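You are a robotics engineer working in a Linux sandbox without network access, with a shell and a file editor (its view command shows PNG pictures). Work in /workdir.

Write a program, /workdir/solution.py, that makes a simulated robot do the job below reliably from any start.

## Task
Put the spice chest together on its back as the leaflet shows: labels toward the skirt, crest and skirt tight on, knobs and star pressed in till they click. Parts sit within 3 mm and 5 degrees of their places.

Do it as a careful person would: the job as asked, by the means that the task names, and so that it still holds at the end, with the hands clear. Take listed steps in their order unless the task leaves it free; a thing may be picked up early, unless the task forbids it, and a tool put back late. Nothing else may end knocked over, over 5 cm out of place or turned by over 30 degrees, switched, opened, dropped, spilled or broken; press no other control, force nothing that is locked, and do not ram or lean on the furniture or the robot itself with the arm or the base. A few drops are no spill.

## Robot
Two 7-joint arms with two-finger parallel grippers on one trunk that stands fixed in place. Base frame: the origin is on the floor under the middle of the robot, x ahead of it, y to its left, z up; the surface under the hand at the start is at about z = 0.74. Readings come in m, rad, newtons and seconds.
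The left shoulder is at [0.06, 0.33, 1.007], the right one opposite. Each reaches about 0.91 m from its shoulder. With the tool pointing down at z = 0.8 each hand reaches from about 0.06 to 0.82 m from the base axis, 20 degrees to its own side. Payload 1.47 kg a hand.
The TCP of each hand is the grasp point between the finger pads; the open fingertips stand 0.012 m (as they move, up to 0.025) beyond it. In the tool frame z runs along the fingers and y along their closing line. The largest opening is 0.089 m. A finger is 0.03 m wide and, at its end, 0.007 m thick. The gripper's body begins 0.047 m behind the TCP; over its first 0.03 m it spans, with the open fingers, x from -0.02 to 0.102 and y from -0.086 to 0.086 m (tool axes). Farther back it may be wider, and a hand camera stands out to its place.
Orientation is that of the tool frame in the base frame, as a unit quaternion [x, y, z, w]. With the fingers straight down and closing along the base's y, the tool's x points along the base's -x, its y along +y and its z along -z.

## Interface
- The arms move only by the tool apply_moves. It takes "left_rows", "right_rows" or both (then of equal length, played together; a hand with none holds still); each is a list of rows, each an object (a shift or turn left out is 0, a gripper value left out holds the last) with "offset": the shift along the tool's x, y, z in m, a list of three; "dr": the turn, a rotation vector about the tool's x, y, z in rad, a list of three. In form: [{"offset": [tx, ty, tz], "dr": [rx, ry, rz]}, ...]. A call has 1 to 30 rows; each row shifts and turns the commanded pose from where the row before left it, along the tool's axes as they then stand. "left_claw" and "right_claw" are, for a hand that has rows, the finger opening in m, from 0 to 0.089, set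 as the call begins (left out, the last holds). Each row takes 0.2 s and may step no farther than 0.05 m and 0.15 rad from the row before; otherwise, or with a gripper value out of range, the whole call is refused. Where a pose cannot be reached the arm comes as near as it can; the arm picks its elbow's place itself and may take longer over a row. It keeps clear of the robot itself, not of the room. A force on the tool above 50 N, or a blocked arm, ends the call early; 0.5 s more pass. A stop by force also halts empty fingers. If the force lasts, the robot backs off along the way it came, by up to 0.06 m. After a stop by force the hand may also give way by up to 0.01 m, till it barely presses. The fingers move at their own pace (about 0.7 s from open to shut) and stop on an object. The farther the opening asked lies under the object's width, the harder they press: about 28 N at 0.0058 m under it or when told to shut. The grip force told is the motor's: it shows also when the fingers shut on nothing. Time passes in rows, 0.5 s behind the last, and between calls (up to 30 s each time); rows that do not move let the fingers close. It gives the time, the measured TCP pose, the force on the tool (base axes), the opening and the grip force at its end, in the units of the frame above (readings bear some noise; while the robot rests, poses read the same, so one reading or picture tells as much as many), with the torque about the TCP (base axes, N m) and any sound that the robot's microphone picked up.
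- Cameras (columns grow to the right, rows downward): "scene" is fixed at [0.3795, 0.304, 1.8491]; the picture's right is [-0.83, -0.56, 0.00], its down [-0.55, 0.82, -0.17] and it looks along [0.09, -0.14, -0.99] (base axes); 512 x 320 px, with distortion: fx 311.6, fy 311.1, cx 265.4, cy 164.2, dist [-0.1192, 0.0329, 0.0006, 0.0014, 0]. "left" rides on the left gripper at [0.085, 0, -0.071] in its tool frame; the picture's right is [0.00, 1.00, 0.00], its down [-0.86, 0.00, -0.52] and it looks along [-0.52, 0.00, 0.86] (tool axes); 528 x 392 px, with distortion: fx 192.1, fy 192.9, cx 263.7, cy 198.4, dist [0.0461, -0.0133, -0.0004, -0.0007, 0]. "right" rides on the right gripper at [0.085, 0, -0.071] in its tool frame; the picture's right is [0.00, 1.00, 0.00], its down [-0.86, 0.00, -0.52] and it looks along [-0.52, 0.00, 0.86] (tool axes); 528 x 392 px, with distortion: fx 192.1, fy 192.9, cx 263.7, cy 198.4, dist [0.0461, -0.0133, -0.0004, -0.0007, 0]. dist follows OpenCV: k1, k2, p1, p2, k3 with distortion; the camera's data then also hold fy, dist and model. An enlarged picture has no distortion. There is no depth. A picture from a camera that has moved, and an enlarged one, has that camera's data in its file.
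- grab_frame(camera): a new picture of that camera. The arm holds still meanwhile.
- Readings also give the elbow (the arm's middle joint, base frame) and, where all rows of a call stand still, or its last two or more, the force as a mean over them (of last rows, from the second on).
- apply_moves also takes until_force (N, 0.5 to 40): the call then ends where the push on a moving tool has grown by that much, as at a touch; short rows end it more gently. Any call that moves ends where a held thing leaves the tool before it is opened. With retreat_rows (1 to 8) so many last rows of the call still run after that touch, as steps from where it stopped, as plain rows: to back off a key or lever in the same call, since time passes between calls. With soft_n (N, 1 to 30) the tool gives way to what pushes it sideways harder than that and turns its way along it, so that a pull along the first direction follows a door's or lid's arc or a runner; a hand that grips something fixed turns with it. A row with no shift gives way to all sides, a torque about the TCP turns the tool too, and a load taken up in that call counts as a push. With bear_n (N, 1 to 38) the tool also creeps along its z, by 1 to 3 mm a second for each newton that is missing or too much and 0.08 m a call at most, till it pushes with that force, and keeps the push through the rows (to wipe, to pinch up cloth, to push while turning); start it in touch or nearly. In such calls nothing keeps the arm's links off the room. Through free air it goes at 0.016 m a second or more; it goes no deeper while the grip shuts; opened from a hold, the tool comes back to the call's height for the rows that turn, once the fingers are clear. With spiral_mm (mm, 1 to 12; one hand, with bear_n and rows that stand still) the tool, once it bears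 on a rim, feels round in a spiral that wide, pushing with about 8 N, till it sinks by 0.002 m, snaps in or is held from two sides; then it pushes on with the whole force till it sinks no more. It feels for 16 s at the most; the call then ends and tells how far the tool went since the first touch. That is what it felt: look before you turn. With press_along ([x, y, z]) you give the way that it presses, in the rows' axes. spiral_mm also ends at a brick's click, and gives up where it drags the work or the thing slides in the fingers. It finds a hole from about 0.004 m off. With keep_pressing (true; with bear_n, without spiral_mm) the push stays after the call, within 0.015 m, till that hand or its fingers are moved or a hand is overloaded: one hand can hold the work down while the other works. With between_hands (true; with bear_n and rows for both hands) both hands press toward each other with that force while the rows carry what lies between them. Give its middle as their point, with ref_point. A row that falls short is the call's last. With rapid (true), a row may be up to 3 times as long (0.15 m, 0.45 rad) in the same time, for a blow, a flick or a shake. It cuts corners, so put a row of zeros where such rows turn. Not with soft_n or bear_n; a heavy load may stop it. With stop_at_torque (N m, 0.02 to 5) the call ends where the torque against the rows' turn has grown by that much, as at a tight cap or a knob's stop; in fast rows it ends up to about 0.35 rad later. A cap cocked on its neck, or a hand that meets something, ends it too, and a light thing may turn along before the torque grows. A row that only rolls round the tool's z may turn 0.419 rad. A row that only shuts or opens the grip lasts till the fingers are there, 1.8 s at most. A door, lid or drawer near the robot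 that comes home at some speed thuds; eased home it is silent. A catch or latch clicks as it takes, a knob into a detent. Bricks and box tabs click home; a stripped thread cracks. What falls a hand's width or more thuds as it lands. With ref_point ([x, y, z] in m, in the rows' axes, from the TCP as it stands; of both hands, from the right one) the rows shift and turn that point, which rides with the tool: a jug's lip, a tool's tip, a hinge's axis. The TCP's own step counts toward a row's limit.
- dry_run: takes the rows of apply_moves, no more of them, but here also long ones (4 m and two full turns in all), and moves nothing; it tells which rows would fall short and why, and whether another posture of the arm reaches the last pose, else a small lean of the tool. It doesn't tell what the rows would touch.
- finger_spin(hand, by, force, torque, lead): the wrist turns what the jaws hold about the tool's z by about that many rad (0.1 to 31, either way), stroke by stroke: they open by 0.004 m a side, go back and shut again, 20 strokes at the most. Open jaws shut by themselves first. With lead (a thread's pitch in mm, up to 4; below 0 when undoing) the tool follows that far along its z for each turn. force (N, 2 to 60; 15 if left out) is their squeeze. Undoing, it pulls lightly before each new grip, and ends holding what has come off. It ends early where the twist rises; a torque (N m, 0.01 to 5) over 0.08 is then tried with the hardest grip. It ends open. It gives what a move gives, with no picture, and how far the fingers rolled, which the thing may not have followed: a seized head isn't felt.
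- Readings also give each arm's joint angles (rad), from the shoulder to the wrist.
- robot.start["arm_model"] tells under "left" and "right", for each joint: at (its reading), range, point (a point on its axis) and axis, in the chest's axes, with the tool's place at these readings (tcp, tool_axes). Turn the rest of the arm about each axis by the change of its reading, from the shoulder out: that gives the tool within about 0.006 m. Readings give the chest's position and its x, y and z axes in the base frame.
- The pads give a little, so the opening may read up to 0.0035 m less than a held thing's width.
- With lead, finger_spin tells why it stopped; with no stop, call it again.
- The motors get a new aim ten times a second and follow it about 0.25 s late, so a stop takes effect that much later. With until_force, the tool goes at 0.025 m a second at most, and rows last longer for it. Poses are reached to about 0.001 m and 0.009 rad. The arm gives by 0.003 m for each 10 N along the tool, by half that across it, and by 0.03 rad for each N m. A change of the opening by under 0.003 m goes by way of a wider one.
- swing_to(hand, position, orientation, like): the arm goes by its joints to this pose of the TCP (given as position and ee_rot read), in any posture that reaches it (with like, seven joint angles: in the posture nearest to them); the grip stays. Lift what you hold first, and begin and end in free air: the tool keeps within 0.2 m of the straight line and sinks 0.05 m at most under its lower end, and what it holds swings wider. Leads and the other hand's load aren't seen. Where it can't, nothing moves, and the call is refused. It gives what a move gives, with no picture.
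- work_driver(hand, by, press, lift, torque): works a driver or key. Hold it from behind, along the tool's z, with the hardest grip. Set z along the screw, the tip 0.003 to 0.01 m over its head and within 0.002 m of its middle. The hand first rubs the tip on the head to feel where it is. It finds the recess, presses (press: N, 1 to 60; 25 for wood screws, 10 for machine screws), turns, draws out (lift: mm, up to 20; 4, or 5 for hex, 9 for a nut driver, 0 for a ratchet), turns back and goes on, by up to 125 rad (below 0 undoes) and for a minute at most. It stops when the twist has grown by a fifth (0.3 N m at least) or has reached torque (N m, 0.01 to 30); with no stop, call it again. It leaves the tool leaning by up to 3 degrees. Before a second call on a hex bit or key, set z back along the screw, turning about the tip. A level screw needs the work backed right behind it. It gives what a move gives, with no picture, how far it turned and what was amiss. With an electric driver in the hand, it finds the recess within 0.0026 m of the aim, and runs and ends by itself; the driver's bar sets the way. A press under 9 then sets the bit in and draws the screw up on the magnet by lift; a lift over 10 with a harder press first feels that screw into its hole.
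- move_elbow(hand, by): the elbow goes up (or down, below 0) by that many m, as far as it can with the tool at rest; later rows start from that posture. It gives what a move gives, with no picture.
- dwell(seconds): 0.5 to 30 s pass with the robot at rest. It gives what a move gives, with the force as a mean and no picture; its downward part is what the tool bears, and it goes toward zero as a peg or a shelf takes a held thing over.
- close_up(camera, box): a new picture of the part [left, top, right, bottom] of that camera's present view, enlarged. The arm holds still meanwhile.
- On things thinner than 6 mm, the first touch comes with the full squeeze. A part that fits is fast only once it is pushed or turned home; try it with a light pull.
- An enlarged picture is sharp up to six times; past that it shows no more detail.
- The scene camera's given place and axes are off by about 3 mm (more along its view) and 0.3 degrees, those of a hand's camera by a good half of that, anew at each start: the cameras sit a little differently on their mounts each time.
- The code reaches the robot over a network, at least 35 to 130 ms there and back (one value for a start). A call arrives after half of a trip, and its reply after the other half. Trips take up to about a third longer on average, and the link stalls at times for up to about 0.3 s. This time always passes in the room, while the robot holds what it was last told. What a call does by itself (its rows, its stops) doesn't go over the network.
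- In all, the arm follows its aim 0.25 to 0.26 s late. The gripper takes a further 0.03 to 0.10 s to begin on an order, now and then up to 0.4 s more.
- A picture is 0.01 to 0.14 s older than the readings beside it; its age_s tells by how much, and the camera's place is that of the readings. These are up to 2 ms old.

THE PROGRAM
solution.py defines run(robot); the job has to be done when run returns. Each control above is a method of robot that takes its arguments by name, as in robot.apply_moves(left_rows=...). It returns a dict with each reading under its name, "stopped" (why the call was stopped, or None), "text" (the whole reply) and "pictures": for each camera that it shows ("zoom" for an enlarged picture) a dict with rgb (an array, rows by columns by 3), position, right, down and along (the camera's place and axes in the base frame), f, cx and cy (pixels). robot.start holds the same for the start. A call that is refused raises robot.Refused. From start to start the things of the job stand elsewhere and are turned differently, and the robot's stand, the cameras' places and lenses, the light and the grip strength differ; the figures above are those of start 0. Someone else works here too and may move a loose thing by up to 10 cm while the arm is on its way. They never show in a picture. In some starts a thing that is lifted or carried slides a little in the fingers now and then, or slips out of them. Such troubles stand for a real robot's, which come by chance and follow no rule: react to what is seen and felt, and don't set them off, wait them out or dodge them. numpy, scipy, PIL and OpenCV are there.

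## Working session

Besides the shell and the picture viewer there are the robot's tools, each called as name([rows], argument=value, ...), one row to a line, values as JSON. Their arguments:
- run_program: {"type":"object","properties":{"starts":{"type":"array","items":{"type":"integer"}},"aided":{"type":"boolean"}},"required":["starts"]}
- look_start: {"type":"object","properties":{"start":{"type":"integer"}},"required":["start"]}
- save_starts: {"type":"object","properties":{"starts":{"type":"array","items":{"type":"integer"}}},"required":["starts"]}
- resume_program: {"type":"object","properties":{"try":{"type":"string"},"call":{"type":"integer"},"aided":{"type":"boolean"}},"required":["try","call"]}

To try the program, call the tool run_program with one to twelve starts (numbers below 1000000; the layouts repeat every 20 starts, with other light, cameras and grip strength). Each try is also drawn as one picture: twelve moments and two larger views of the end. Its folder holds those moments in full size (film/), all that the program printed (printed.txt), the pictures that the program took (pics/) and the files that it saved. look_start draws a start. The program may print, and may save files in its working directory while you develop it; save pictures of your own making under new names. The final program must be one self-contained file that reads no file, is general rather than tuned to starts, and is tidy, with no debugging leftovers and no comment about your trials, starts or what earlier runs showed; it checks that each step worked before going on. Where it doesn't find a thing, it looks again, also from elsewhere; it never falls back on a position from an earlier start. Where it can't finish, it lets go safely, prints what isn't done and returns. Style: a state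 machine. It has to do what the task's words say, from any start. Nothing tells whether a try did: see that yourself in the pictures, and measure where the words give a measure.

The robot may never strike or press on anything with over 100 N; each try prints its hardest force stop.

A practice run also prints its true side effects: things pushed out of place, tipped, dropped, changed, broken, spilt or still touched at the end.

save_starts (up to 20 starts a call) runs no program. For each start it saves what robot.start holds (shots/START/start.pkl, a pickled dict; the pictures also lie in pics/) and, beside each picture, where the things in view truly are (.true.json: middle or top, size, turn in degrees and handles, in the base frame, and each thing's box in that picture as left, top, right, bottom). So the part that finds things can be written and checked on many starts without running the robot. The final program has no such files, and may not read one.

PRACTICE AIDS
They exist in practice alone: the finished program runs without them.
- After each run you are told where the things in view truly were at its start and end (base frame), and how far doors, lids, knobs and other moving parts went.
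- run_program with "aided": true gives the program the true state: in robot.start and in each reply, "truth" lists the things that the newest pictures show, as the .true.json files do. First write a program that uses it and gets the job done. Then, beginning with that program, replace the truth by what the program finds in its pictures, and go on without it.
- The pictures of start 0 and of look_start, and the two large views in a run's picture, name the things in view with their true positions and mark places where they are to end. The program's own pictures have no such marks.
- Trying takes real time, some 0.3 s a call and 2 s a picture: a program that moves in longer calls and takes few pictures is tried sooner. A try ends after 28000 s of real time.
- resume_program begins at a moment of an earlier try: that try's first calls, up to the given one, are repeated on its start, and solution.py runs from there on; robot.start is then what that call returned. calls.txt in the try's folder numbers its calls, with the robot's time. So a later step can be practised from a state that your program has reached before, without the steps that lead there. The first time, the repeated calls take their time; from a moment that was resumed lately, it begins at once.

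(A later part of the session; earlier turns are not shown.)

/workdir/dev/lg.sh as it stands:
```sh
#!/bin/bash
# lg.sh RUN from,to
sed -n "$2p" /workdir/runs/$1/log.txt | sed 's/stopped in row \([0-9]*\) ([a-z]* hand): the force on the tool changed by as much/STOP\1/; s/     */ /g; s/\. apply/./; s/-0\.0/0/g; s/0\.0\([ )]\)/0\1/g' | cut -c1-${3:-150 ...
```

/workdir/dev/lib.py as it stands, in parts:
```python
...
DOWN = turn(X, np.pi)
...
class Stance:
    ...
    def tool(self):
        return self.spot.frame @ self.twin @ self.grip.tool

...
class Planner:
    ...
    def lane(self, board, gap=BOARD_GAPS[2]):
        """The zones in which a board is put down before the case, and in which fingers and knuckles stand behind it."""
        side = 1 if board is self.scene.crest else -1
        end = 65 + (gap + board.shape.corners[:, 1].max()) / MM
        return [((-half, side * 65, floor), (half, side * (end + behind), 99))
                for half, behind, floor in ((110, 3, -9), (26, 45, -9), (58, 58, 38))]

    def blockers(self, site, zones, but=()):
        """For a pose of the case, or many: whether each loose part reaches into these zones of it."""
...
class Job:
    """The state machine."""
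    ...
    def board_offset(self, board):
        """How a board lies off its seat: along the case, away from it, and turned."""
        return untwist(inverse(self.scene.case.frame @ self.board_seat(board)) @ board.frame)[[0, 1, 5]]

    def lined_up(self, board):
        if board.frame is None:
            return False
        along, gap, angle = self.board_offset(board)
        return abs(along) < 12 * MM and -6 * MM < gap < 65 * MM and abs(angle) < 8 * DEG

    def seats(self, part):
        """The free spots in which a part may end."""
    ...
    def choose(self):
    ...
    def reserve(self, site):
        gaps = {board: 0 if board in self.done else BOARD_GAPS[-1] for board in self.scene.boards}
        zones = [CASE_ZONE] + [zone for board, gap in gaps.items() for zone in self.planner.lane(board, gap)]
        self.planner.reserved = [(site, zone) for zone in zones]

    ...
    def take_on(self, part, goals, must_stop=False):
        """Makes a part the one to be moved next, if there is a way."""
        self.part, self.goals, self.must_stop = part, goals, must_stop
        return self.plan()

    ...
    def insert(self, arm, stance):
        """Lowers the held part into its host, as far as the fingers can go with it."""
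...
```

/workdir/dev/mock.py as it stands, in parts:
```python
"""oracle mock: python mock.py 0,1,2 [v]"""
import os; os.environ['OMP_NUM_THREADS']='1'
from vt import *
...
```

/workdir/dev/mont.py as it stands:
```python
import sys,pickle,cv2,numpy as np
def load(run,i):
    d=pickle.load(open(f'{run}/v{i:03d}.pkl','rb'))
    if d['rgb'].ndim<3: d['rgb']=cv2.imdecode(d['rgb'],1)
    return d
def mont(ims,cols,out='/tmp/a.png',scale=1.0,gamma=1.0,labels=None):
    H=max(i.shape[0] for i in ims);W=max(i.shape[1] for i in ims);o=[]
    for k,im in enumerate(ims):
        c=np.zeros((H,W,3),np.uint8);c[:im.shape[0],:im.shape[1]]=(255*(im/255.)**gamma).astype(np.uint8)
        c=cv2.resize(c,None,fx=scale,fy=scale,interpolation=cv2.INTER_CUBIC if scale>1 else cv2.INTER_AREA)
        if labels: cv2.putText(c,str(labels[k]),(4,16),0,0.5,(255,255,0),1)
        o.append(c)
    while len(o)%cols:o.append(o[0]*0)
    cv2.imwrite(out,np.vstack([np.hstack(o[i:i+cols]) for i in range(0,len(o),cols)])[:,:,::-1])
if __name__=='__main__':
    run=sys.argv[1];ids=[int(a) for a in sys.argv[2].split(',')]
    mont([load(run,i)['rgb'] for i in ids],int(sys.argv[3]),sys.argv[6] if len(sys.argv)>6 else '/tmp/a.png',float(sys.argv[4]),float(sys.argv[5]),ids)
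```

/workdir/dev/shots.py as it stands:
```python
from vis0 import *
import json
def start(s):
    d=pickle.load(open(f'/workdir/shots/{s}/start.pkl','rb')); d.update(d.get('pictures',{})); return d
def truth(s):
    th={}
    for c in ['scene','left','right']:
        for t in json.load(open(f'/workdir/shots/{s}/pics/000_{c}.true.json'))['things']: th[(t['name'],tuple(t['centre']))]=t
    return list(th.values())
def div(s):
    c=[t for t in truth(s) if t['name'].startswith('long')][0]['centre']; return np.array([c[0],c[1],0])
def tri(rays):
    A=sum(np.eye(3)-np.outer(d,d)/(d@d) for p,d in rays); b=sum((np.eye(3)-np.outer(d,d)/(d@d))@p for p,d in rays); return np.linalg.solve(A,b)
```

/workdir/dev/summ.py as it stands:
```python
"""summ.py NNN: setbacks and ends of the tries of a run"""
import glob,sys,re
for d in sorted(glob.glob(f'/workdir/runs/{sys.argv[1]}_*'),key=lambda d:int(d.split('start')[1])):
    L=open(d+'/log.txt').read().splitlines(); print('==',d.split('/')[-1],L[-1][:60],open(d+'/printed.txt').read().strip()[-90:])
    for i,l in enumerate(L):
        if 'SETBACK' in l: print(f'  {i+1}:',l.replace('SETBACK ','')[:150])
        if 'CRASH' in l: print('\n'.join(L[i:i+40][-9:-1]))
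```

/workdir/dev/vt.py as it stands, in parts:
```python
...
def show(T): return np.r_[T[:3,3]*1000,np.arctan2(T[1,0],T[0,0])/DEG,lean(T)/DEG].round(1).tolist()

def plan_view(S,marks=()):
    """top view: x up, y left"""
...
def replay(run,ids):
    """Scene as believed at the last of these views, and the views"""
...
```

run_program(starts=[11,12,13,15], aided=true)

```text
start 11: the program ran to its end; ended at 589 s after 318 calls; force stops 0; side effects: none; picture: runs/018_start11/film.png
truly, at the start (base frame, m): black spice chest case middle [0.572, 0.349, 0.771], turned -179.0 degrees; long slotted divider middle [0.754, 0.585, 0.776], turned -90.0 degrees; short slotted divider middle [0.666, 0.585, 0.776], turned -90.0 degrees; short slotted divider middle [0.71, 0.585, 0.776], turned -90.0 degrees; red spice drawer middle [0.727, 0.039, 0.774], turned -177.0 degrees; yellow spice drawer middle [0.609, -0.055, 0.774], turned 167.0 degrees; green spice drawer middle [0.45, 0.146, 0.774], turned -175.0 degrees; blue spice drawer middle [0.547, -0.164, 0.774], turned 96.0 degrees; cream spice drawer middle [0.725, -0.1, 0.774], turned -111.0 degrees; brown spice drawer middle [0.614, 0.2, 0.774], turned -158.0 degrees; arched crest board middle [0.581, 0.558, 0.748], turned -91.0 degrees; scalloped skirt board middle [0.496, 0.589, 0.748], turned 96.0 degrees; wooden drawer knob middle [0.521, 0.129, 0.754], turned -142.0 degrees; wooden drawer knob middle [0.476, 0.254, 0.754], turned -169.0 degrees; wooden drawer knob middle [0.626, 0.076, 0.754], turned 150.0 degrees; wooden drawer knob middle [0.491, -0.176, 0.75], turned -154.0 degrees
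truly, at the end (base frame, m): black spice chest case middle [0.619, 0.312, 0.771], turned -164.0 degrees; long slotted divider middle [0.619, 0.312, 0.774], turned -164.0 degrees; short slotted divider middle [0.588, 0.304, 0.774], turned -74.0 degrees; red spice drawer middle [0.55, 0.32, 0.78], turned 16.0 degrees; yellow spice drawer middle [0.612, 0.338, 0.78], turned 16.0 degrees; green spice drawer middle [0.672, 0.355, 0.78], turned 16.0 degrees; blue spice drawer middle [0.76, -0.021, 0.774], turned 99.0 degrees; cream spice drawer middle [0.626, 0.287, 0.78], turned 16.0 degrees; brown spice drawer middle [0.687, 0.305, 0.78], turned 16.0 degrees; arched crest board middle [0.595, 0.397, 0.748], turned 16.0 degrees; scalloped skirt board middle [0.64, 0.237, 0.748], turned -164.0 degrees; wooden drawer knob middle [0.521, 0.129, 0.754], turned -142.0 degrees; wooden drawer knob middle [0.476, 0.254, 0.754], turned -169.0 degrees; wooden drawer knob middle [0.626, 0.076, 0.754], turned 150.0 degrees; wooden drawer knob middle [0.491, -0.176, 0.75], turned -154.0 degrees; wooden drawer knob middle [0.516, 0.21, 0.754], turned -101.0 degrees
Not done: blue drawer, star, knob, knob, knob, knob, knob, knob

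start 12: the program ran to its end; ended at 250 s after 135 calls; force stops 0; side effects: none; picture: runs/018_start12/film.png
truly, at the start (base frame, m): black spice chest case middle [0.566, 0.157, 0.771], turned 96.0 degrees; long slotted divider middle [0.704, 0.485, 0.776], turned -90.0 degrees; short slotted divider middle [0.616, 0.485, 0.776], turned -90.0 degrees; short slotted divider middle [0.66, 0.485, 0.776], turned -90.0 degrees; red spice drawer middle [0.558, -0.196, 0.774], turned 19.0 degrees; yellow spice drawer middle [0.555, -0.088, 0.774], turned -92.0 degrees; green spice drawer middle [0.7, 0.008, 0.774], turned 9.0 degrees; blue spice drawer middle [0.42, 0.255, 0.774], turned 73.0 degrees; cream spice drawer middle [0.792, -0.085, 0.774], turned 126.0 degrees; brown spice drawer middle [0.687, -0.106, 0.774], turned 89.0 degrees; arched crest board middle [0.509, 0.494, 0.748], turned -90.0 degrees; scalloped skirt board middle [0.427, 0.519, 0.748], turned 88.0 degrees; wooden drawer knob middle [0.439, 0.063, 0.754], turned 102.0 degrees; wooden drawer knob middle [0.681, 0.087, 0.754], turned -132.0 degrees; wooden drawer knob middle [0.542, -0.148, 0.75], turned 99.0 degrees; wooden drawer knob middle [0.362, -0.143, 0.754], turned -53.0 degrees
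truly, at the end (base frame, m): black spice chest case middle [0.571, 0.26, 0.771], turned 0.0 degrees; long slotted divider middle [0.571, 0.26, 0.774], turned 0.0 degrees; short slotted divider middle [0.603, 0.261, 0.774], turned -90.0 degrees; short slotted divider middle [0.54, 0.261, 0.774], turned -90.0 degrees; red spice drawer middle [0.558, -0.196, 0.774], turned 19.0 degrees; yellow spice drawer middle [0.555, -0.088, 0.774], turned -92.0 degrees; green spice drawer middle [0.7, 0.008, 0.774], turned 9.0 degrees; blue spice drawer middle [0.42, 0.255, 0.774], turned 73.0 degrees; cream spice drawer middle [0.792, -0.085, 0.774], turned 126.0 degrees; brown spice drawer middle [0.687, -0.106, 0.774], turned 89.0 degrees; arched crest board middle [0.572, 0.382, 0.748], turned 2.0 degrees; scalloped skirt board middle [0.427, 0.519, 0.748], turned 88.0 degrees; wooden drawer knob middle [0.439, 0.063, 0.754], turned 102.0 degrees; wooden drawer knob middle [0.681, 0.087, 0.754], turned -132.0 degrees; wooden drawer knob middle [0.542, -0.148, 0.75], turned 99.0 degrees; wooden drawer knob middle [0.362, -0.143, 0.754], turned -53.0 degrees
Not done: crest, skirt, red drawer, yellow drawer, green drawer, blue drawer, cream drawer, brown drawer, star, knob, knob, knob, knob, knob, knob

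start 13: the program ran to its end; ended at 771 s after 449 calls; force stops 0; side effects: none; picture: runs/018_start13/film.png
truly, at the start (base frame, m): black spice chest case middle [0.567, 0.205, 0.771], turned -85.0 degrees; long slotted divider middle [0.704, 0.485, 0.776], turned -90.0 degrees; short slotted divider middle [0.616, 0.485, 0.776], turned -90.0 degrees; short slotted divider middle [0.66, 0.485, 0.776], turned -90.0 degrees; red spice drawer middle [0.875, -0.043, 0.774], turned -18.0 degrees; yellow spice drawer middle [0.599, -0.188, 0.774], turned -120.0 degrees; green spice drawer middle [0.479, 0.038, 0.774], turned 154.0 degrees; blue spice drawer middle [0.432, 0.25, 0.774], turned -95.0 degrees; cream spice drawer middle [0.756, -0.172, 0.774], turned 18.0 degrees; brown spice drawer middle [0.544, -0.047, 0.774], turned -161.0 degrees; arched crest board middle [0.532, 0.491, 0.748], turned -107.0 degrees; scalloped skirt board middle [0.42, 0.479, 0.748], turned 93.0 degrees; wooden drawer knob middle [0.445, 0.109, 0.754], turned 141.0 degrees; wooden drawer knob middle [0.705, 0.153, 0.754], turned -31.0 degrees; wooden drawer knob middle [0.674, -0.109, 0.754], turned 75.0 degrees; wooden drawer knob middle [0.682, 0.015, 0.754], turned -69.0 degrees
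truly, at the end (base frame, m): black spice chest case middle [0.543, 0.233, 0.771], turned 90.0 degrees; long slotted divider middle [0.543, 0.233, 0.774], turned -90.0 degrees; short slotted divider middle [0.543, 0.265, 0.774], turned 1.0 degrees; short slotted divider middle [0.543, 0.202, 0.774], turned 0.0 degrees; red spice drawer middle [0.517, 0.17, 0.78], turned 90.0 degrees; yellow spice drawer middle [0.517, 0.233, 0.78], turned 90.0 degrees; green spice drawer middle [0.516, 0.296, 0.78], turned 90.0 degrees; blue spice drawer middle [0.57, 0.171, 0.78], turned 90.0 degrees; cream spice drawer middle [0.57, 0.233, 0.78], turned 90.0 degrees; brown spice drawer middle [0.569, 0.297, 0.78], turned 90.0 degrees; arched crest board middle [0.454, 0.233, 0.748], turned 90.0 degrees; scalloped skirt board middle [0.621, 0.234, 0.748], turned -90.0 degrees; wooden drawer knob middle [0.513, 0.17, 0.821], turned 127.0 degrees; wooden drawer knob middle [0.566, 0.171, 0.821], turned -23.0 degrees; wooden drawer knob middle [0.565, 0.297, 0.821], turned 73.0 degrees; wooden drawer knob middle [0.513, 0.233, 0.821], turned -26.0 degrees
The spice chest is put together.

start 15: the program did not end by itself; ended at 20171 s after 12821 calls; force stops 0; side effects: none; picture: runs/018_start15/film.png
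truly, at the start (base frame, m): black spice chest case middle [0.548, 0.289, 0.771], turned 170.0 degrees; long slotted divider middle [0.754, 0.585, 0.776], turned -90.0 degrees; short slotted divider middle [0.666, 0.585, 0.776], turned -90.0 degrees; short slotted divider middle [0.71, 0.585, 0.776], turned -90.0 degrees; red spice drawer middle [0.656, 0.096, 0.774], turned -22.0 degrees; yellow spice drawer middle [0.728, 0.319, 0.774], turned 76.0 degrees; green spice drawer middle [0.852, 0.004, 0.774], turned -33.0 degrees; blue spice drawer middle [0.757, 0.22, 0.774], turned -99.0 degrees; cream spice drawer middle [0.723, -0.001, 0.774], turned -159.0 degrees; brown spice drawer middle [0.625, -0.023, 0.774], turned 179.0 degrees; arched crest board middle [0.46, 0.572, 0.748], turned -91.0 degrees; scalloped skirt board middle [0.629, 0.436, 0.748], turned 172.0 degrees; wooden drawer knob middle [0.445, 0.162, 0.754], turned -25.0 degrees; wooden drawer knob middle [0.412, 0.082, 0.754], turned -162.0 degrees; wooden drawer knob middle [0.612, -0.078, 0.754], turned 28.0 degrees; wooden drawer knob middle [0.56, 0.148, 0.754], turned -32.0 degrees
truly, at the end (base frame, m): black spice chest case middle [0.556, 0.329, 0.771], turned 165.0 degrees; long slotted divider middle [0.556, 0.328, 0.774], turned 165.0 degrees; short slotted divider middle [0.587, 0.32, 0.774], turned -105.0 degrees; short slotted divider middle [0.525, 0.337, 0.774], turned -104.0 degrees; red spice drawer middle [0.656, 0.096, 0.774], turned -22.0 degrees; yellow spice drawer middle [0.758, 0.33, 0.774], turned 45.0 degrees; green spice drawer middle [0.852, 0.004, 0.774], turned -33.0 degrees; blue spice drawer middle [0.757, 0.22, 0.774], turned -99.0 degrees; cream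 spice drawer middle [0.723, -0.001, 0.774], turned -159.0 degrees; brown spice drawer middle [0.625, -0.023, 0.774], turned 179.0 degrees; arched crest board middle [0.46, 0.572, 0.748], turned -91.0 degrees; scalloped skirt board middle [0.629, 0.436, 0.748], turned 172.0 degrees; wooden drawer knob middle [0.445, 0.162, 0.754], turned -25.0 degrees; wooden drawer knob middle [0.412, 0.082, 0.754], turned -162.0 degrees; wooden drawer knob middle [0.612, -0.078, 0.754], turned 28.0 degrees; wooden drawer knob middle [0.56, 0.148, 0.754], turned -32.0 degrees
```

```bash
cd /workdir; python dev/summ.py 018
```

```text
== 018_start11 [ 589 c318] cpu 158.50 wall 817.82 Not done: blue drawer, star, knob, knob, knob, knob, knob, knob
  229: [ 446 c255] blue drawer : the left arm was stopped: stopped in row 1 (left hand): the held thing left the tool; the commanded pose is now the measured
  231: [ 447 c256] blue drawer : it has slipped out of the fingers
  242: [ 475 c272] blue drawer : the left arm was stopped: stopped (left hand): the held thing left the tool; the commanded pose is now the measured one
  244: [ 476 c273] blue drawer : it has slipped out of the fingers
  254: [ 524 c304] blue drawer : there is no way to move it
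  259: [ 560 c310] blue drawer : there is no way to move it
  264: [ 577 c316] blue drawer : there is no way to move it
== 018_start12 [ 250 c135] cpu 72.71 wall 406.34  drawer, blue drawer, cream drawer, brown drawer, star, knob, knob, knob, knob, knob, knob
  75: [ 190 c99] crest : there is no way to put it down
  79: [ 197 c105] crest : there is no way to put it down
  85: [ 209 c113] crest : there is no way to put it down
  89: [ 217 c118] crest : there is no way to put it down
  93: [ 223 c122] crest : there is no way to put it down
  97: [ 229 c126] crest : there is no way to put it down
  101: [ 236 c130] crest : there is no way to put it down
== 018_start13 [ 771 c449] cpu 171.59 wall 1090.16 The spice chest is put together.
  204: [ 411 c236] red drawer : it met something above its place
  386: [ 710 c421] skirt : it is not tight on
  396: [ 724 c430] crest : there is no way to move it
== 018_start15 [20167 c12820] APPROACH yellow drawer 
```

```bash
cd /workdir; df -h /workdir | tail -1; du -sh runs/018_start15; grep -n -E "GRIP|PLACE" runs/018_start15/log.txt | sed -n 1,24p | cut -c1-160; dev/lg.sh 018_start15 75,100
```

```text
/dev/vda        252G  4.7G   77G   6% /
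1.8G	runs/018_start15
19:[  84 c29] GRIP case l tool (557.3 344.8 795.0 -9.8 0.0) lift 0.00 open 29.80 cost 0.00 table 
24:[  91 c34] PLACE case l tool (571.1 384.6 795.4 -15.0 0.5) lift 0.00 open 21.80 cost 0.00 table GOAL
30:[ 101 c41] GRIP long divider l tool (752.8 582.0 798.4 90.8 15.3) lift 0.00 open 23.36 cost 0.85 table 
36:[ 112 c48] PLACE long divider l tool (554.4 329.8 795.6 -14.9 15.0) lift 0.00 open 13.00 cost 0.03 case GOAL
47:[ 132 c59] GRIP short divider l tool (665.3 585.4 807.8 -90.1 0.0) lift 0.00 open 21.00 cost 0.23 table 
53:[ 140 c66] PLACE short divider l tool (587.3 321.0 805.0 -104.8 0.2) lift 22.91 open 13.00 cost 0.23 case GOAL
64:[ 160 c77] GRIP short divider l tool (710.6 580.5 807.7 90.1 15.0) lift 0.00 open 21.00 cost 0.33 table 
70:[ 168 c84] PLACE short divider l tool (524.3 332.9 805.9 75.3 15.0) lift 23.33 open 13.00 cost 0.26 case GOAL
80:[ 189 c95] GRIP yellow drawer l tool (728.0 315.3 812.5 75.7 15.0) lift 0.00 open 65.00 cost 1.22 table 
85:[ 198 c100] PLACE yellow drawer l tool (757.5 328.6 811.6 45.2 14.1) lift 0.00 open 65.00 cost 1.19 table 
90:[ 207 c106] GRIP yellow drawer l tool (759.2 327.9 812.4 44.9 15.0) lift 0.00 open 65.00 cost 1.22 table 
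95:[ 216 c111] PLACE yellow drawer l tool (756.8 327.9 812.6 45.1 14.1) lift 0.00 open 65.00 cost 1.19 table 
100:[ 225 c117] GRIP yellow drawer l tool (755.2 327.0 812.3 45.0 15.0) lift 0.00 open 65.00 cost 1.22 table 
105:[ 233 c122] PLACE yellow drawer l tool (757.1 328.3 812.3 44.6 14.4) lift 0.00 open 65.00 cost 1.19 table 
110:[ 242 c128] GRIP yellow drawer l tool (757.6 327.0 812.3 44.9 15.0) lift 0.00 open 65.00 cost 1.22 table 
115:[ 251 c133] PLACE yellow drawer l tool (757.3 328.4 811.6 45.1 14.2) lift 0.00 open 65.00 cost 1.19 table 
120:[ 260 c139] GRIP yellow drawer l tool (757.5 327.2 812.3 44.9 15.0) lift 0.00 open 65.00 cost 1.22 table 
125:[ 268 c144] PLACE yellow drawer l tool (757.6 328.7 811.7 45.4 13.9) lift 0.00 open 65.00 cost 1.19 table 
130:[ 277 c150] GRIP yellow drawer l tool (757.8 326.9 812.4 45.2 15.0) lift 0.00 open 65.00 cost 1.22 table 
135:[ 286 c155] PLACE yellow drawer l tool (756.3 327.3 811.1 45.3 14.1) lift 0.00 open 65.00 cost 1.19 table 
140:[ 295 c161] GRIP yellow drawer l tool (756.6 327.8 812.3 45.2 15.0) lift 0.00 open 65.00 cost 1.22 table 
145:[ 303 c166] PLACE yellow drawer l tool (756.7 327.7 812.6 45.3 14.1) lift 0.00 open 65.00 cost 1.19 table 
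150:[ 312 c172] GRIP yellow drawer l tool (757.7 327.0 812.4 44.8 15.0) lift 0.00 open 65.00 cost 1.22 table 
155:[ 321 c177] PLACE yellow drawer l tool (757.4 328.5 812.1 45.1 13.9) lift 0.00 open 65.00 cost 1.19 table 
[ 180 c89] . l 5   F (0.3 -0.2 -0.2) T (0 0.1 0.2) w 6.40 off (-0.6 -0.3 22.6)
[ 182 c92] trk case v 29 ok 0.90 0.70 (0 -0.4 -0.1 0 0 0.3)
[ 182 c92] fit short divider v 29 ok 0.96 0.94 (0.2 0 -0.4 -0.1 -0.1 0)
[ 182 c92] APPROACH yellow drawer
[ 189 c95] trk yellow drawer v 30 ok 0.86 0.89 (-0.4 -0.6 0.1 0 0 0)
[ 189 c95] GRIP yellow drawer l tool (728.0 315.3 812.5 75.7 15.0) lift 0.00 open 65.00 cost 1.22 table 
[ 193 c96] . l 10   F (-0.6 -0.6 0.3) T (0 -0.3 0.3) w 65.20 off (0.8 -0.2 -0.3)
[ 194 c97] . l 1   F (-0.2 0 -0.2) T (0.1 0.1 0.3) w 50.10 off (0.6 -0.1 -0.1)
[ 196 c98] CARRY yellow drawer
[ 198 c100] hand yellow drawer v 31 ok 0.90 0.77 (1.1 -0.5 0.6 0.2 -0.9 -0.2) lean 0.85
[ 198 c100] PLACE yellow drawer l tool (757.5 328.6 811.6 45.2 14.1) lift 0.00 open 65.00 cost 1.19 table 
[ 201 c101] . l 7 STOP7  F (-0.2 -0.4 -0.1) T (0.2 -0.5 -0.4) w 50.10 off (1.4 0.5 0.9)
[ 203 c104] trk yellow drawer v 32 ok 0.85 0.83 (1.1 -1.0 0 0 0 -0.2)
[ 203 c104] APPROACH yellow drawer
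[ 207 c106] trk yellow drawer v 33 ok 0.85 0.87 (-0.4 0.1 0.1 0 0 0)
[ 207 c106] GRIP yellow drawer l tool (759.2 327.9 812.4 44.9 15.0) lift 0.00 open 65.00 cost 1.22 table 
[ 211 c107] . l 10   F (0.1 -0.2 -0.2) T (0 -0.3 -0.2) w 65.20 off (-1.3 0.5 0.6)
[ 213 c108] . l 1   F (-0.5 -0.4 -0.2) T (0 -0.2 -0.1) w 50.00 off (-1.3 0.4 0.8)
[ 214 c109] CARRY yellow drawer
[ 216 c111] hand yellow drawer v 34 ok 0.90 0.76 (1.5 -0.5 0.6 0.2 -0.9 -0.1) lean 0.71
[ 216 c111] PLACE yellow drawer l tool (756.8 327.9 812.6 45.1 14.1) lift 0.00 open 65.00 cost 1.19 table 
[ 219 c112] . l 7 STOP7  F (0.1 0.1 0.9) T (-0.1 -0.1 -0.1) w 50.00 off (-1.5 0 1.1)
[ 221 c115] trk yellow drawer v 35 ok 0.83 0.78 (-2.7 1.5 -0.1 0 0 -0.1)
[ 221 c115] APPROACH yellow drawer
[ 225 c117] trk yellow drawer v 36 ok 0.85 0.89 (0 -0.2 0.1 0 0 0.1)
[ 225 c117] GRIP yellow drawer l tool (755.2 327.0 812.3 45.0 15.0) lift 0.00 open 65.00 cost 1.22 table 
```

```bash
cd /workdir; dev/lg.sh 018_start11 222,268 190; echo; dev/lg.sh 018_start12 58,82 190
```

```text
[ 431 c247] APPROACH blue drawer
[ 437 c251] trk blue drawer v 72 ok 0.86 0.89 (-1.9 1.0 -0.2 0 0 0.5)
[ 437 c251] GRIP blue drawer l tool (543.9 -165.2 809.9 6.5 15.0) lift 0.00 open 75.00 cost 0.34 table 
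[ 442 c252] . l 11   F (-0.7 0.2 0.7) T (0.2 -0.2 0.1) w 75.10 off (0.1 -0.1 0.6)
[ 443 c253] . l 1   F (-0.5 0.3 -0.7) T (-0.2 -0.2 -0.1) w 59.90 off (0.1 0 0.6)
[ 445 c254] CARRY blue drawer
[ 446 c255] . l 3 stopped in row 1 (left hand): the held thing left the tool; the comman  F (0.3 0 1.0) T (0.1 -0.1 0) w 0.00 off (-21.7 -437.7 18.9)
[ 446 c255] SETBACK blue drawer : the left arm was stopped: stopped in row 1 (left hand): the held thing left the tool; the commanded pose is now the measured one
[ 446 c255] RECOVER blue drawer
[ 447 c256] SETBACK blue drawer : it has slipped out of the fingers
[ 447 c256] SEARCH blue drawer
[ 455 c263] found blue drawer (570.2 -140.5 739.7 88.6 0)
[ 455 c263] fit blue drawer v 74 UNSEEN
[ 455 c263] APPROACH blue drawer
[ 464 c267] trk blue drawer v 75 ok 0.81 0.85 (1.2 0.3 0 0 0 -0.1)
[ 464 c267] GRIP blue drawer l tool (570.1 -136.5 812.0 -91.6 15.0) lift 0.00 open 65.00 cost 0.29 table 
[ 468 c268] . l 11   F (0 0.7 0.7) T (0.1 0.1 0.2) w 64.40 off (-0.4 0.6 -1.1)
[ 469 c269] . l 1   F (-0.4 -0.3 1.2) T (0.2 0.1 0.5) w 49.80 off (-0.3 0.2 0.5)
[ 471 c270] CARRY blue drawer
[ 475 c272] . swing l 0 stopped (left hand): the held thing left the tool; the commanded pose   F (-1.2 1.1 1.7) T (-1.1 0.2 0.1) w 0.00 off (10.9 -23.5 84.9)
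[ 475 c272] SETBACK blue drawer : the left arm was stopped: stopped (left hand): the held thing left the tool; the commanded pose is now the measured one
[ 475 c272] RECOVER blue drawer
[ 476 c273] SETBACK blue drawer : it has slipped out of the fingers
[ 476 c273] SEARCH blue drawer
[ 481 c277] found blue drawer None
[ 481 c277] fit blue drawer v 77 BAD 0.59 -0.92 (-0.3 -0.5 -3.4 0 0.7 -0.7)
[ 481 c277] SURVEY blue drawer
[ 524 c304] trk knob v 88 BAD 0.23 -0.66 (-1.3 -8.6 4.6 0 0.4 0.1)
[ 524 c304] found blue drawer (760 -21.5 808.3 99.2 180)
[ 524 c304] found knob None
[ 524 c304] fit blue drawer v 88 BAD 0.64 -0.95 (0.9 -0.1 3.4 -0.7 0 0.2)
[ 524 c304] cpu survey 25.89
[ 524 c304] SETBACK blue drawer : there is no way to move it
[ 524 c304] SEARCH blue drawer
[ 560 c310] found knob None
[ 560 c310] fit blue drawer v 90 BAD 0.66 -0.75 (-0.1 0 0.3 -0.2 0.6 -0.8)
[ 560 c310] cpu search 8.68
[ 560 c310] SETBACK blue drawer : there is no way to move it
[ 560 c310] SEARCH blue drawer
[ 577 c316] found knob None
[ 577 c316] fit blue drawer v 92 BAD 0.69 -0.77 (0 0 0.1 -0.2 0.3 -0.4)
[ 577 c316] cpu search 8.34
[ 577 c316] SETBACK blue drawer : there is no way to move it
[ 577 c316] STOP blue drawer
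[ 589 c318] cpu 158.50 wall 817.82

[ 167 c85] . l 7   F (-0.2 -0.6 -0.2) T (0.2 0.3 0) w 5.90 off (-0.8 0 57.6)
[ 173 c86] . l 24   F (0.6 -0.5 0.4) T (-0.3 -0.6 0.1) w 5.90 off (0.7 -0.3 50.9)
[ 174 c87] . l 3   F (0.3 0.6 -0.6) T (0.3 -0.3 0.1) w 5.90 off (0.1 -0.5 43.4)
[ 174 c88] fit case v 28 ok 0.85 0.74 (0.1 -0.7 -0.2 0 0 -0.2)
[ 176 c89] . l 5   F (0.2 0.1 -0.3) T (0.2 0.2 -0.1) w 5.90 off (-0.1 -0.2 21.9)
[ 178 c92] trk case v 29 ok 0.84 0.74 (-0.1 -0.7 -0.3 0 0 -0.2)
[ 178 c92] fit short divider v 29 ok 0.87 0.94 (0.3 0 1.0 -0.1 -0.2 0.1)
[ 178 c92] APPROACH crest
[ 182 c94] trk crest v 30 BAD 0.31 0.42 (-0.2 3.8 0 0 0 1.9)
[ 182 c94] now crest (491.8 455.7 740.2 -89.7 0)
[ 182 c94] APPROACH crest
[ 184 c96] trk crest v 31 ok 0.83 0.92 (13.2 1.6 0.1 0 0 0.6)
[ 184 c96] now crest (493.5 442.5 740.4 -89.1 0)
[ 184 c96] GRIP crest l tool (521.5 442.9 764.6 -89.1 0) lift 0.00 open 71.00 cost 0.05 table 
[ 187 c97] . l 9   F (0.4 0.3 -1.4) T (0.2 0 0.4) w 70.70 off (-0.3 -0.4 -1.0)
[ 188 c98] . l 1   F (1.0 0.4 -0.3) T (0 -0.2 -0.1) w 56.10 off (-0.6 -0.2 -1.2)
[ 190 c99] CARRY crest
[ 190 c99] SETBACK crest : there is no way to put it down
[ 190 c99] RECOVER crest
[ 191 c100] SEARCH crest
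[ 197 c105] CARRY crest
[ 197 c105] SETBACK crest : there is no way to put it down
[ 197 c105] RECOVER crest
[ 197 c105] SEARCH crest
[ 204 c109] CARRY crest
```

```bash
cd /workdir; for s in 11 12 13 15; do echo $s $(stat -c %y runs/018_start$s/start.pkl | cut -c12-19) $(stat -c %y runs/018_start$s/log.txt| cut -c12-19); done; for s in 3 9 14 0; do echo $s $(stat -c %y runs/017_start$s/start.pkl | cut -c12-19) $(stat -c %y runs/017_start$s/log.txt| cut -c12-19); done; cd runs/018_start15; ls | grep -E '^v[0-9]{4}.pkl|^v[1-9][0-9][0-9].pkl' | xargs rm; ls pics | wc -l; rm -rf pics; head -400 log.txt > l2; mv l2 log.txt; cd ../..; grep -h " hand " runs/018_start11/log.txt | cut -c1-120; dev/lg.sh 018_start12 101,112
```

```text
11 23:05:30 23:19:08
12 23:05:28 23:12:14
13 23:05:28 23:23:38
15 23:05:30 06:52:08
3 21:41:11 22:00:03
9 21:41:13 22:01:13
14 21:41:13 22:16:30
0 21:41:12 22:04:08
7006
[  89 c34]     hand case v 13 ok 0.80 0.87 (0.1 -0.5 -0.3 0.6 -0.2 0.0) lean 0.53
[ 109 c47]     hand long divider v 16 ok 0.89 0.81 (0.3 -0.2 -0.5 0.1 0.0 -0.0) lean 0.35
[ 136 c65]     hand short divider v 21 ok 0.93 0.76 (-0.2 -0.2 -0.5 0.1 -0.0 -0.2) lean 0.27
[ 162 c83]     hand short divider v 26 ok 0.93 0.92 (0.6 -0.2 -0.6 0.1 0.0 -0.1) lean 0.10
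[ 194 c102]     hand crest v 31 ok 0.77 0.91 (-0.3 0.1 0.5 -0.0 -0.1 -0.2) lean 0.13
[ 231 c126]     hand brown drawer v 37 ok 0.87 0.71 (-0.5 -0.3 0.3 -0.4 -0.0 -0.0) lean 0.47
[ 254 c140]     hand skirt v 40 ok 0.83 0.94 (0.1 0.3 -0.1 -0.0 -0.2 -0.0) lean 0.32
[ 302 c165]     hand green drawer v 46 ok 0.85 0.90 (0.5 -0.4 0.3 0.1 -0.7 -0.0) lean 0.68
[ 328 c181]     hand brown drawer v 51 ok 0.87 0.74 (-0.7 -0.2 -0.0 -0.4 0.1 -0.0) lean 0.58
[ 354 c197]     hand red drawer v 56 ok 0.84 0.88 (-1.7 -0.5 -2.3 0.0 1.5 -0.1) lean 1.45
[ 380 c214]     hand yellow drawer v 61 ok 0.84 0.88 (-0.7 0.4 0.1 -0.1 0.5 -0.0) lean 0.46
[ 412 c232]     hand cream drawer v 66 ok 0.82 0.83 (0.3 1.0 0.0 0.2 0.2 0.1) lean 0.39
[ 236 c130] SETBACK crest : there is no way to put it down
[ 236 c130] STOP crest
[ 244 c131] . l 30   F (-1.0 0.3 -0.6) T (-0.4 0 0.1) w 56.10 off (569.8 383.0 775.0)
[ 246 c132] . l 30 STOP3  F (-0.2 -1.2 -1.1) T (0.1 -0.1 0.4) w 56.10 off (569.7 383.7 771.2)
[ 250 c135] cpu 72.71 wall 406.34
```

```bash
cd /workdir; cat dev/vt.py; cat dev/ov.py; dev/lg.sh 018_start13 196,222 170; dev/lg.sh 018_start13 376,412 170
```

```text
from lib import *
import pickle,time,glob,cv2
from mont import load,mont
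from shots import start,truth,div
HB={}
def hand_body(w):
    k=round(w,3)
    if k not in HB: HB[k]=Body(finger_solids(k)+palm_solids())
    return HB[k]
def views_of(run,ids,lens):
    V=[]
    for i in ids:
        d=load(run,i); s=d['state']; rb=[(hand_body(s[h+'_grip_width']),pose(s[h+'_position'],Rotation.from_quat(s[h+'_ee_rot']).as_matrix())) for h in ('left','right')]
        v=View(d,lens[d['cam']]); v.hands=rb; v.truth=d.get('truth'); v.id=i; v.cam=d['cam']; V.append(v)
    return V
def draw(im,view,shape,frame,others=(),col=(255,0,0),k=1):
    p=Sight(view,list(others)).edge_profiles(shape,frame,.002)
    if p is None: return im
    uv,ins=view.project(p.points)
    for (u,v),o in zip(uv,p.outline): cv2.circle(im,(int((u*k+(k-1)/2)*16),int((v*k+(k-1)/2)*16)),14,col if o else (0,255,255),-1,cv2.LINE_AA,4)
    return im
def big(view,k=1,gamma=0.7):
    im=(255*(view.rgb/255.)**gamma).astype(np.uint8)
    return cv2.resize(im,None,fx=k,fy=k,interpolation=cv2.INTER_CUBIC)
PAINT=np.array([(90,140,190),(20,20,20),(220,160,80),(255,0,0),(255,255,0),(0,200,0),(0,0,255),(255,240,200),(120,60,20),(255,255,255),(255,0,255)],np.uint8)
def classes(view):
    a=AGREEMENT[view.bins()][...,:-1]; c=a.argmax(-1); c[a.max(-1)<0.2]=len(PAINT)-1; return PAINT[c]
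def learn(lens,V):
    for h in lens:
        for tol in (0.15,0.08,0.05):
            lens[h].table=np.median(np.concatenate([v.table_tones(lens[h].table,tol) for v in V if v.cam==h]),0)
CREST=[(0,55.5),(5,55),(10,53.7),(20,49),(40,35),(50,29),(60,25),(68,24),(80,26.3),(102.6,31.2)]
SKIRT=[(0,32.7),(5,31.3),(15,24.5),(20,22),(27,21),(40,22.3),(60,26.5),(80,32),(92,34.3),(102.6,35)]
def true_pose(t):
    n=t['name']; T=shift(t['centre'][0],t['centre'][1],TABLE)@turn(Z,t['yaw']*DEG)
    if 'divider' in n: T=raised(T,.008)
    if 'crest' in n: T=T@shift(y=-.0228)
    if 'skirt' in n: T=T@shift(y=-.0125)
    return T

def run_dir(n): return {0:'/workdir/runs/013_start0',14:'/workdir/runs/008_start14'}.get(n,f'/workdir/runs/014_start{n}')
def survey(run):
    import os
    lens={'left':Lens(),'right':Lens()}; V=views_of(run,range(1,11),lens)
    f=run+'/lens.pkl'
    if os.path.exists(f):
        for h,(e,t) in pickle.load(open(f,'rb')).items(): lens[h].error,lens[h].table=e,t
    else:
        for h in lens: calibrate(lens[h],[v for v in V if v.cam==h])
        pickle.dump({h:(l.error,l.table) for h,l in lens.items()},open(f,'wb'))
    return V,lens
def show(T): return np.r_[T[:3,3]*1000,np.arctan2(T[1,0],T[0,0])/DEG,lean(T)/DEG].round(1).tolist()

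def plan_view(S,marks=()):
    """top view: x up, y left"""
    H=S.heights(); im=np.full(H.shape+(3,),40,np.uint8); im[S.bare]=(110,130,150)
    im[...,0]=np.where(S.unknown>TABLE+.01,np.clip(60+(S.unknown-TABLE)*600,0,255),im[...,0])
    m=H>TABLE; im[m]=cv2.applyColorMap(np.uint8(np.clip((H-TABLE)/.09*255,0,255)),cv2.COLORMAP_JET)[m][:,::-1]
    for sh in ((.06,.33),(.06,-.33)):
        r,c=Relief.cells(np.array(sh)); cv2.circle(im,(int(c),int(r)),360,(255,255,255),1)
    for p in marks:
        r,c=Relief.cells(np.array(p)); cv2.circle(im,(int(c),int(r)),3,(255,0,255),-1)
    return np.ascontiguousarray(im[60:500,130:790][::-1,::-1])

def replay(run,ids):
    """Scene as believed at the last of these views, and the views"""
    run=glob.glob(f'/workdir/runs/{run}')[0] if not run.startswith('/') else run
    S=Scene(); d=pickle.load(open(run+'/scene1.pkl','rb')); S.bare,S.unknown=d['bare'],d['unknown']; S.off_table=Relief.inside(Relief.inside(~S.bare)>.03)
    V=[]
    for i in ids:
        d=load(run,i); v=View(d,Lens(*d['lens'])); s=d['state']; v.id=i; v.truth=d['truth']
        v.tools={h:pose(s[h+'_position'],Rotation.from_quat(s[h+'_ee_rot']).as_matrix()) for h in('left','right')}; v.tool=v.tools[d['cam']]
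        v.hands=[(Hand.at(s[h+'_grip_width']),v.tools[h]) for h in('left','right')]; V.append(v)
        v.loads={t:l for t,(l,h,held) in zip(S.things,d['things']) if held}
    for t,(l,h,held) in zip(S.things,d['things']): t.put(l,None if h is None else S.things[h]); t.held=held
    return S,V
def overlay(S,v,k=1,only=None,gamma=.7):
    im=big(v,k,gamma)
    for t in only or [t for t in S.things if t.host is None and t.frame is not None]:
        p=S.sights(t,[v])[0].edge_profiles(t.shape,t.frame,.002)
        if p is not None:
            for (u,w),o in zip(v.project(p.points)[0],p.outline): cv2.circle(im,(int((u*k+(k-1)/2)*16),int((w*k+(k-1)/2)*16)),12,(255,0,0) if o else (0,255,255),-1,cv2.LINE_AA,4)
    return im
"""ov.py RUN ids cols scale [raw]: views with the believed scene drawn in"""
from vt import *
import sys
ims=[];ids=[int(a) for a in sys.argv[2].split(',')]
for i in ids:
    S,(v,)=replay(sys.argv[1],[i]); ims.append(big(v) if len(sys.argv)>5 else overlay(S,v))
mont(ims,int(sys.argv[3]),scale=float(sys.argv[4]),labels=ids)
[ 401 c229] . r 1   F (0.1 -0.8 2.6) T (-0.8 -0.9 0) w 50.00 off (0.2 0.5 2.8)
[ 402 c230] CARRY red drawer
[ 408 c234] hand red drawer v 66 BAD 0.43 0.60 (12.7 0 -12.6 -0.1 -7.9 0.2) lean 7.88
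[ 408 c235] trk case v 67 ok 0.64 0.63 (-0.1 -0.3 0.1 0 0 0.1)
[ 408 c235] fit skirt v 67 UNSEEN
[ 408 c235] fit crest v 67 UNSEEN
[ 408 c235] PLACE red drawer r tool (517.9 157.0 822.9 90.6 45.0) lift 19.59 open 57.00 cost 0.57 case GOAL
[ 411 c236] . r 7 stopped in row 7 (right hand): the force on the tool changed by as muc  F (-0.4 0.4 1.1) T (1.1 -0.2 0) w 50.00 off (-0.2 0.1 68.7)
[ 411 c236] SETBACK red drawer : it met something above its place
[ 411 c236] RECOVER red drawer
[ 411 c236] SEARCH red drawer
[ 417 c242] CARRY red drawer
[ 421 c244] hand red drawer v 70 BAD 0.42 0.60 (12.8 0 -12.4 -0.1 -7.9 0.2) lean 7.70
[ 421 c244] PLACE red drawer r tool (540 37.8 817.3 90 45.0) lift 0.00 open 65.00 cost 1.56 table 
[ 424 c245] . r 7   F (-1.5 0 1.8) T (0.8 0 0) w 50.00 off (0.1 -0.3 0.1)
[ 426 c248] trk red drawer v 71 ok 0.90 0.88 (7.2 -0.6 -0.1 0 0 0.5)
[ 426 c248] now red drawer (540.6 57.2 739.9 90.5 0)
[ 426 c248] APPROACH red drawer
[ 436 c252] trk red drawer v 72 ok 0.80 0.90 (-0.9 0 0 0 0 -0.1)
[ 436 c252] GRIP red drawer l tool (540.5 56.3 812.5 90.4 0) lift 0.00 open 65.00 cost 0.20 table 
[ 439 c253] . l 10   F (0.2 0.4 -0.8) T (0.3 0 0.1) w 65.10 off (0.4 -0.1 -0.5)
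[ 441 c254] . l 1   F (0.5 0.2 0.6) T (-0.1 -0.3 0.4) w 50.00 off (0.2 0 -0.5)
[ 442 c255] CARRY red drawer
[ 445 c258] hand red drawer v 73 ok 0.83 0.90 (1.0 -0.4 0.6 0 -0.8 0.1) lean 0.69
[ 445 c259] trk case v 74 ok 0.62 0.59 (-0.4 0.2 0.1 0 0 0.6)
[ 445 c259] fit skirt v 74 UNSEEN
[ 445 c259] fit crest v 74 ok 0.76 0.84 (1.7 0.3 0 0 0 -0.4)
[ 694 c412] INSPECT None
[ 694 c412] PUSH skirt
[ 698 c413] . l 6   F (-0.5 -0.1 0) T (-0.3 -0.3 0) w 0.10 off (620.9 232.9 886.1)
[ 698 c414] trk case v 112 ok 0.70 0.58 (0 1.3 -0.5 0 0 0)
[ 698 c414] trk skirt v 112 ok 0.60 0.93 (0.5 -1.2 -0.3 0 0 0.1)
[ 704 c416] . l 9   F (0 0.4 0.4) T (0.1 0.1 0) w 0.10 off (670.8 233.4 767.7)
[ 706 c417] . l 3   F (3.1 0.7 0.2) T (-0.3 -0.4 -0.1) w 0.10 off (657.6 233.7 768.3)
[ 710 c420] . l 3   F (0 0.8 -0.6) T (0.2 -0.3 0) w 0.10 off (621.0 233.7 885.1)
[ 710 c421] trk case v 113 ok 0.72 0.61 (0.1 3.9 -0.2 0 0 -0.1)
[ 710 c421] trk skirt v 113 ok 0.63 0.93 (0.4 -2.3 -0.5 0 0 -0.1)
[ 710 c421] SETBACK skirt : it is not tight on
[ 710 c421] PUSH skirt
[ 713 c422] . l 2   F (0.1 -0.3 -0.8) T (0.3 0.2 0.1) w 0.10 off (617.6 233.2 885.2)
[ 713 c423] trk case v 114 ok 0.71 0.61 (0 -0.3 -0.1 0 0 0)
[ 713 c423] trk skirt v 114 ok 0.69 0.93 (-0.1 -0.2 -0.3 0 0 0)
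[ 719 c425] . l 9   F (-0.2 0.3 0.9) T (-0.2 -0.3 -0.1) w 0.10 off (666.6 233.9 767.4)
[ 720 c426] . l 3   F (3.2 -0.8 -0.9) T (0 -0.4 -0.2) w 0.10 off (653.3 233.9 768.0)
[ 724 c429] . l 5   F (0.4 0.3 0.4) T (0.1 0.2 0.1) w 0.10 off (617.4 233.5 884.0)
[ 724 c430] trk case v 115 ok 0.73 0.63 (0.4 4.7 0 0 0 0.1)
[ 724 c430] trk skirt v 115 ok 0.67 0.94 (-0.2 -3.2 -0.3 0 0 -0.2)
[ 724 c430] SETBACK crest : there is no way to move it
[ 724 c430] SEARCH crest
[ 732 c434] trk crest v 117 ok 0.77 0.93 (0.4 8.4 -0.1 0 0 0.6)
[ 732 c434] found crest (473.6 232.7 741.0 90.6 0)
[ 732 c434] PUSH crest
[ 735 c435] . l 4   F (-0.2 -0.1 0.3) T (-0.4 -0.4 -0.1) w 0.10 off (464.7 232.5 885.2)
[ 735 c436] trk case v 118 ok 0.72 0.83 (0.1 -0.7 0.6 0 0 -0.1)
[ 735 c436] fit skirt v 118 UNSEEN
[ 735 c436] trk crest v 118 ok 0.71 0.93 (0.4 -0.1 0 0 0 0)
[ 747 c439] . l 9   F (-0.8 -0.1 -0.7) T (0.1 0.2 0) w 0.10 off (393.5 232.5 768.1)
[ 748 c440] . l 3   F (-3.5 -1.5 0.8) T (0 0.4 -0.2) w 0.10 off (406.3 232.9 767.4)
[ 752 c443] . l 5   F (0.6 0 0.8) T (0.1 -0.4 -0.1) w 0.10 off (465.1 232.2 885.9)
[ 752 c444] trk case v 119 ok 0.70 0.68 (0.5 -3.5 -0.1 0 0 -0.1)
[ 752 c444] fit skirt v 119 UNSEEN
[ 752 c444] trk crest v 119 ok 0.61 0.94 (1.1 -2.2 -0.1 0 0 -0.2)
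[ 752 c444] INSPECT None
[ 761 c448] trk case v 121 ok 0.71 0.70 (-0.4 0.6 -0.4 0 0 0.1)
```

```bash
cd /workdir/dev; cat > rp.py <<'EOF'
"""job(run, view id): a Job with the scene as believed at that view"""
import os; os.environ['OMP_NUM_THREADS']='1'
from vt import *
import lib
class R:
    class Refused(Exception): pass
def job(run,ids,done=()):
    S,V=replay(run,ids); r=R(); r.start=pickle.load(open(glob.glob(f'/workdir/runs/{run}')[0]+'/start.pkl','rb'))
    old=lib.Scene; lib.Scene=lambda: S; J=Job(r); lib.Scene=old
    for t in S.things:
        if t.host is not None and t.root in (S.case,S.crest): J.done.add(t)
    for b in S.boards:
        if J.lined_up(b) and J.board_offset(b)[1]<.003: J.done.add(b)
    return J,S,V
def st(s): return s and (s.arm.side,show(s.tool@DOWN),'lift',round(s.lift*1000),'cost',round(s.cost,2))
EOF
cat > /tmp/t1.py <<'EOF'
import sys; sys.path.insert(0,'/workdir/dev')
from rp import *
J,S,V=job('018_start15',[33]); J.reserve(S.case.frame)
for b in S.boards:
    print(b.name,show(b.frame),J.lined_up(b),[t.name for t,x in J.planner.blockers(S.case.frame,J.planner.lane(b),[b]).items() if x], J.take_on(b,J.seats(b)), st(J.stance))
print(J.choose(),J.part.name,st(J.stance))
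a=plan_view(S)
J,S,V=job('018_start11',[92]); J.reserve(S.case.frame); b=S.drawers[3]
print(show(b.frame),J.take_on(b,J.seats(b)),st(J.stance))
cv2.imwrite('/tmp/a.png',np.hstack([a,plan_view(S)])[...,::-1])
EOF
python /tmp/t1.py
```

```text
crest [437.4, 572.2, 739.9, -91.5, 0.0] False ['skirt'] False None
skirt [631.6, 447.9, 739.7, 171.6, 0.0] False [] False None
State.APPROACH yellow drawer ('left', [759.5, 328.2, 812.3, 44.8, 15.0], 'lift', 0, 'cost', np.float64(1.33))
[759.5, -21.2, 808.7, 99.2, 180.0] False None
```

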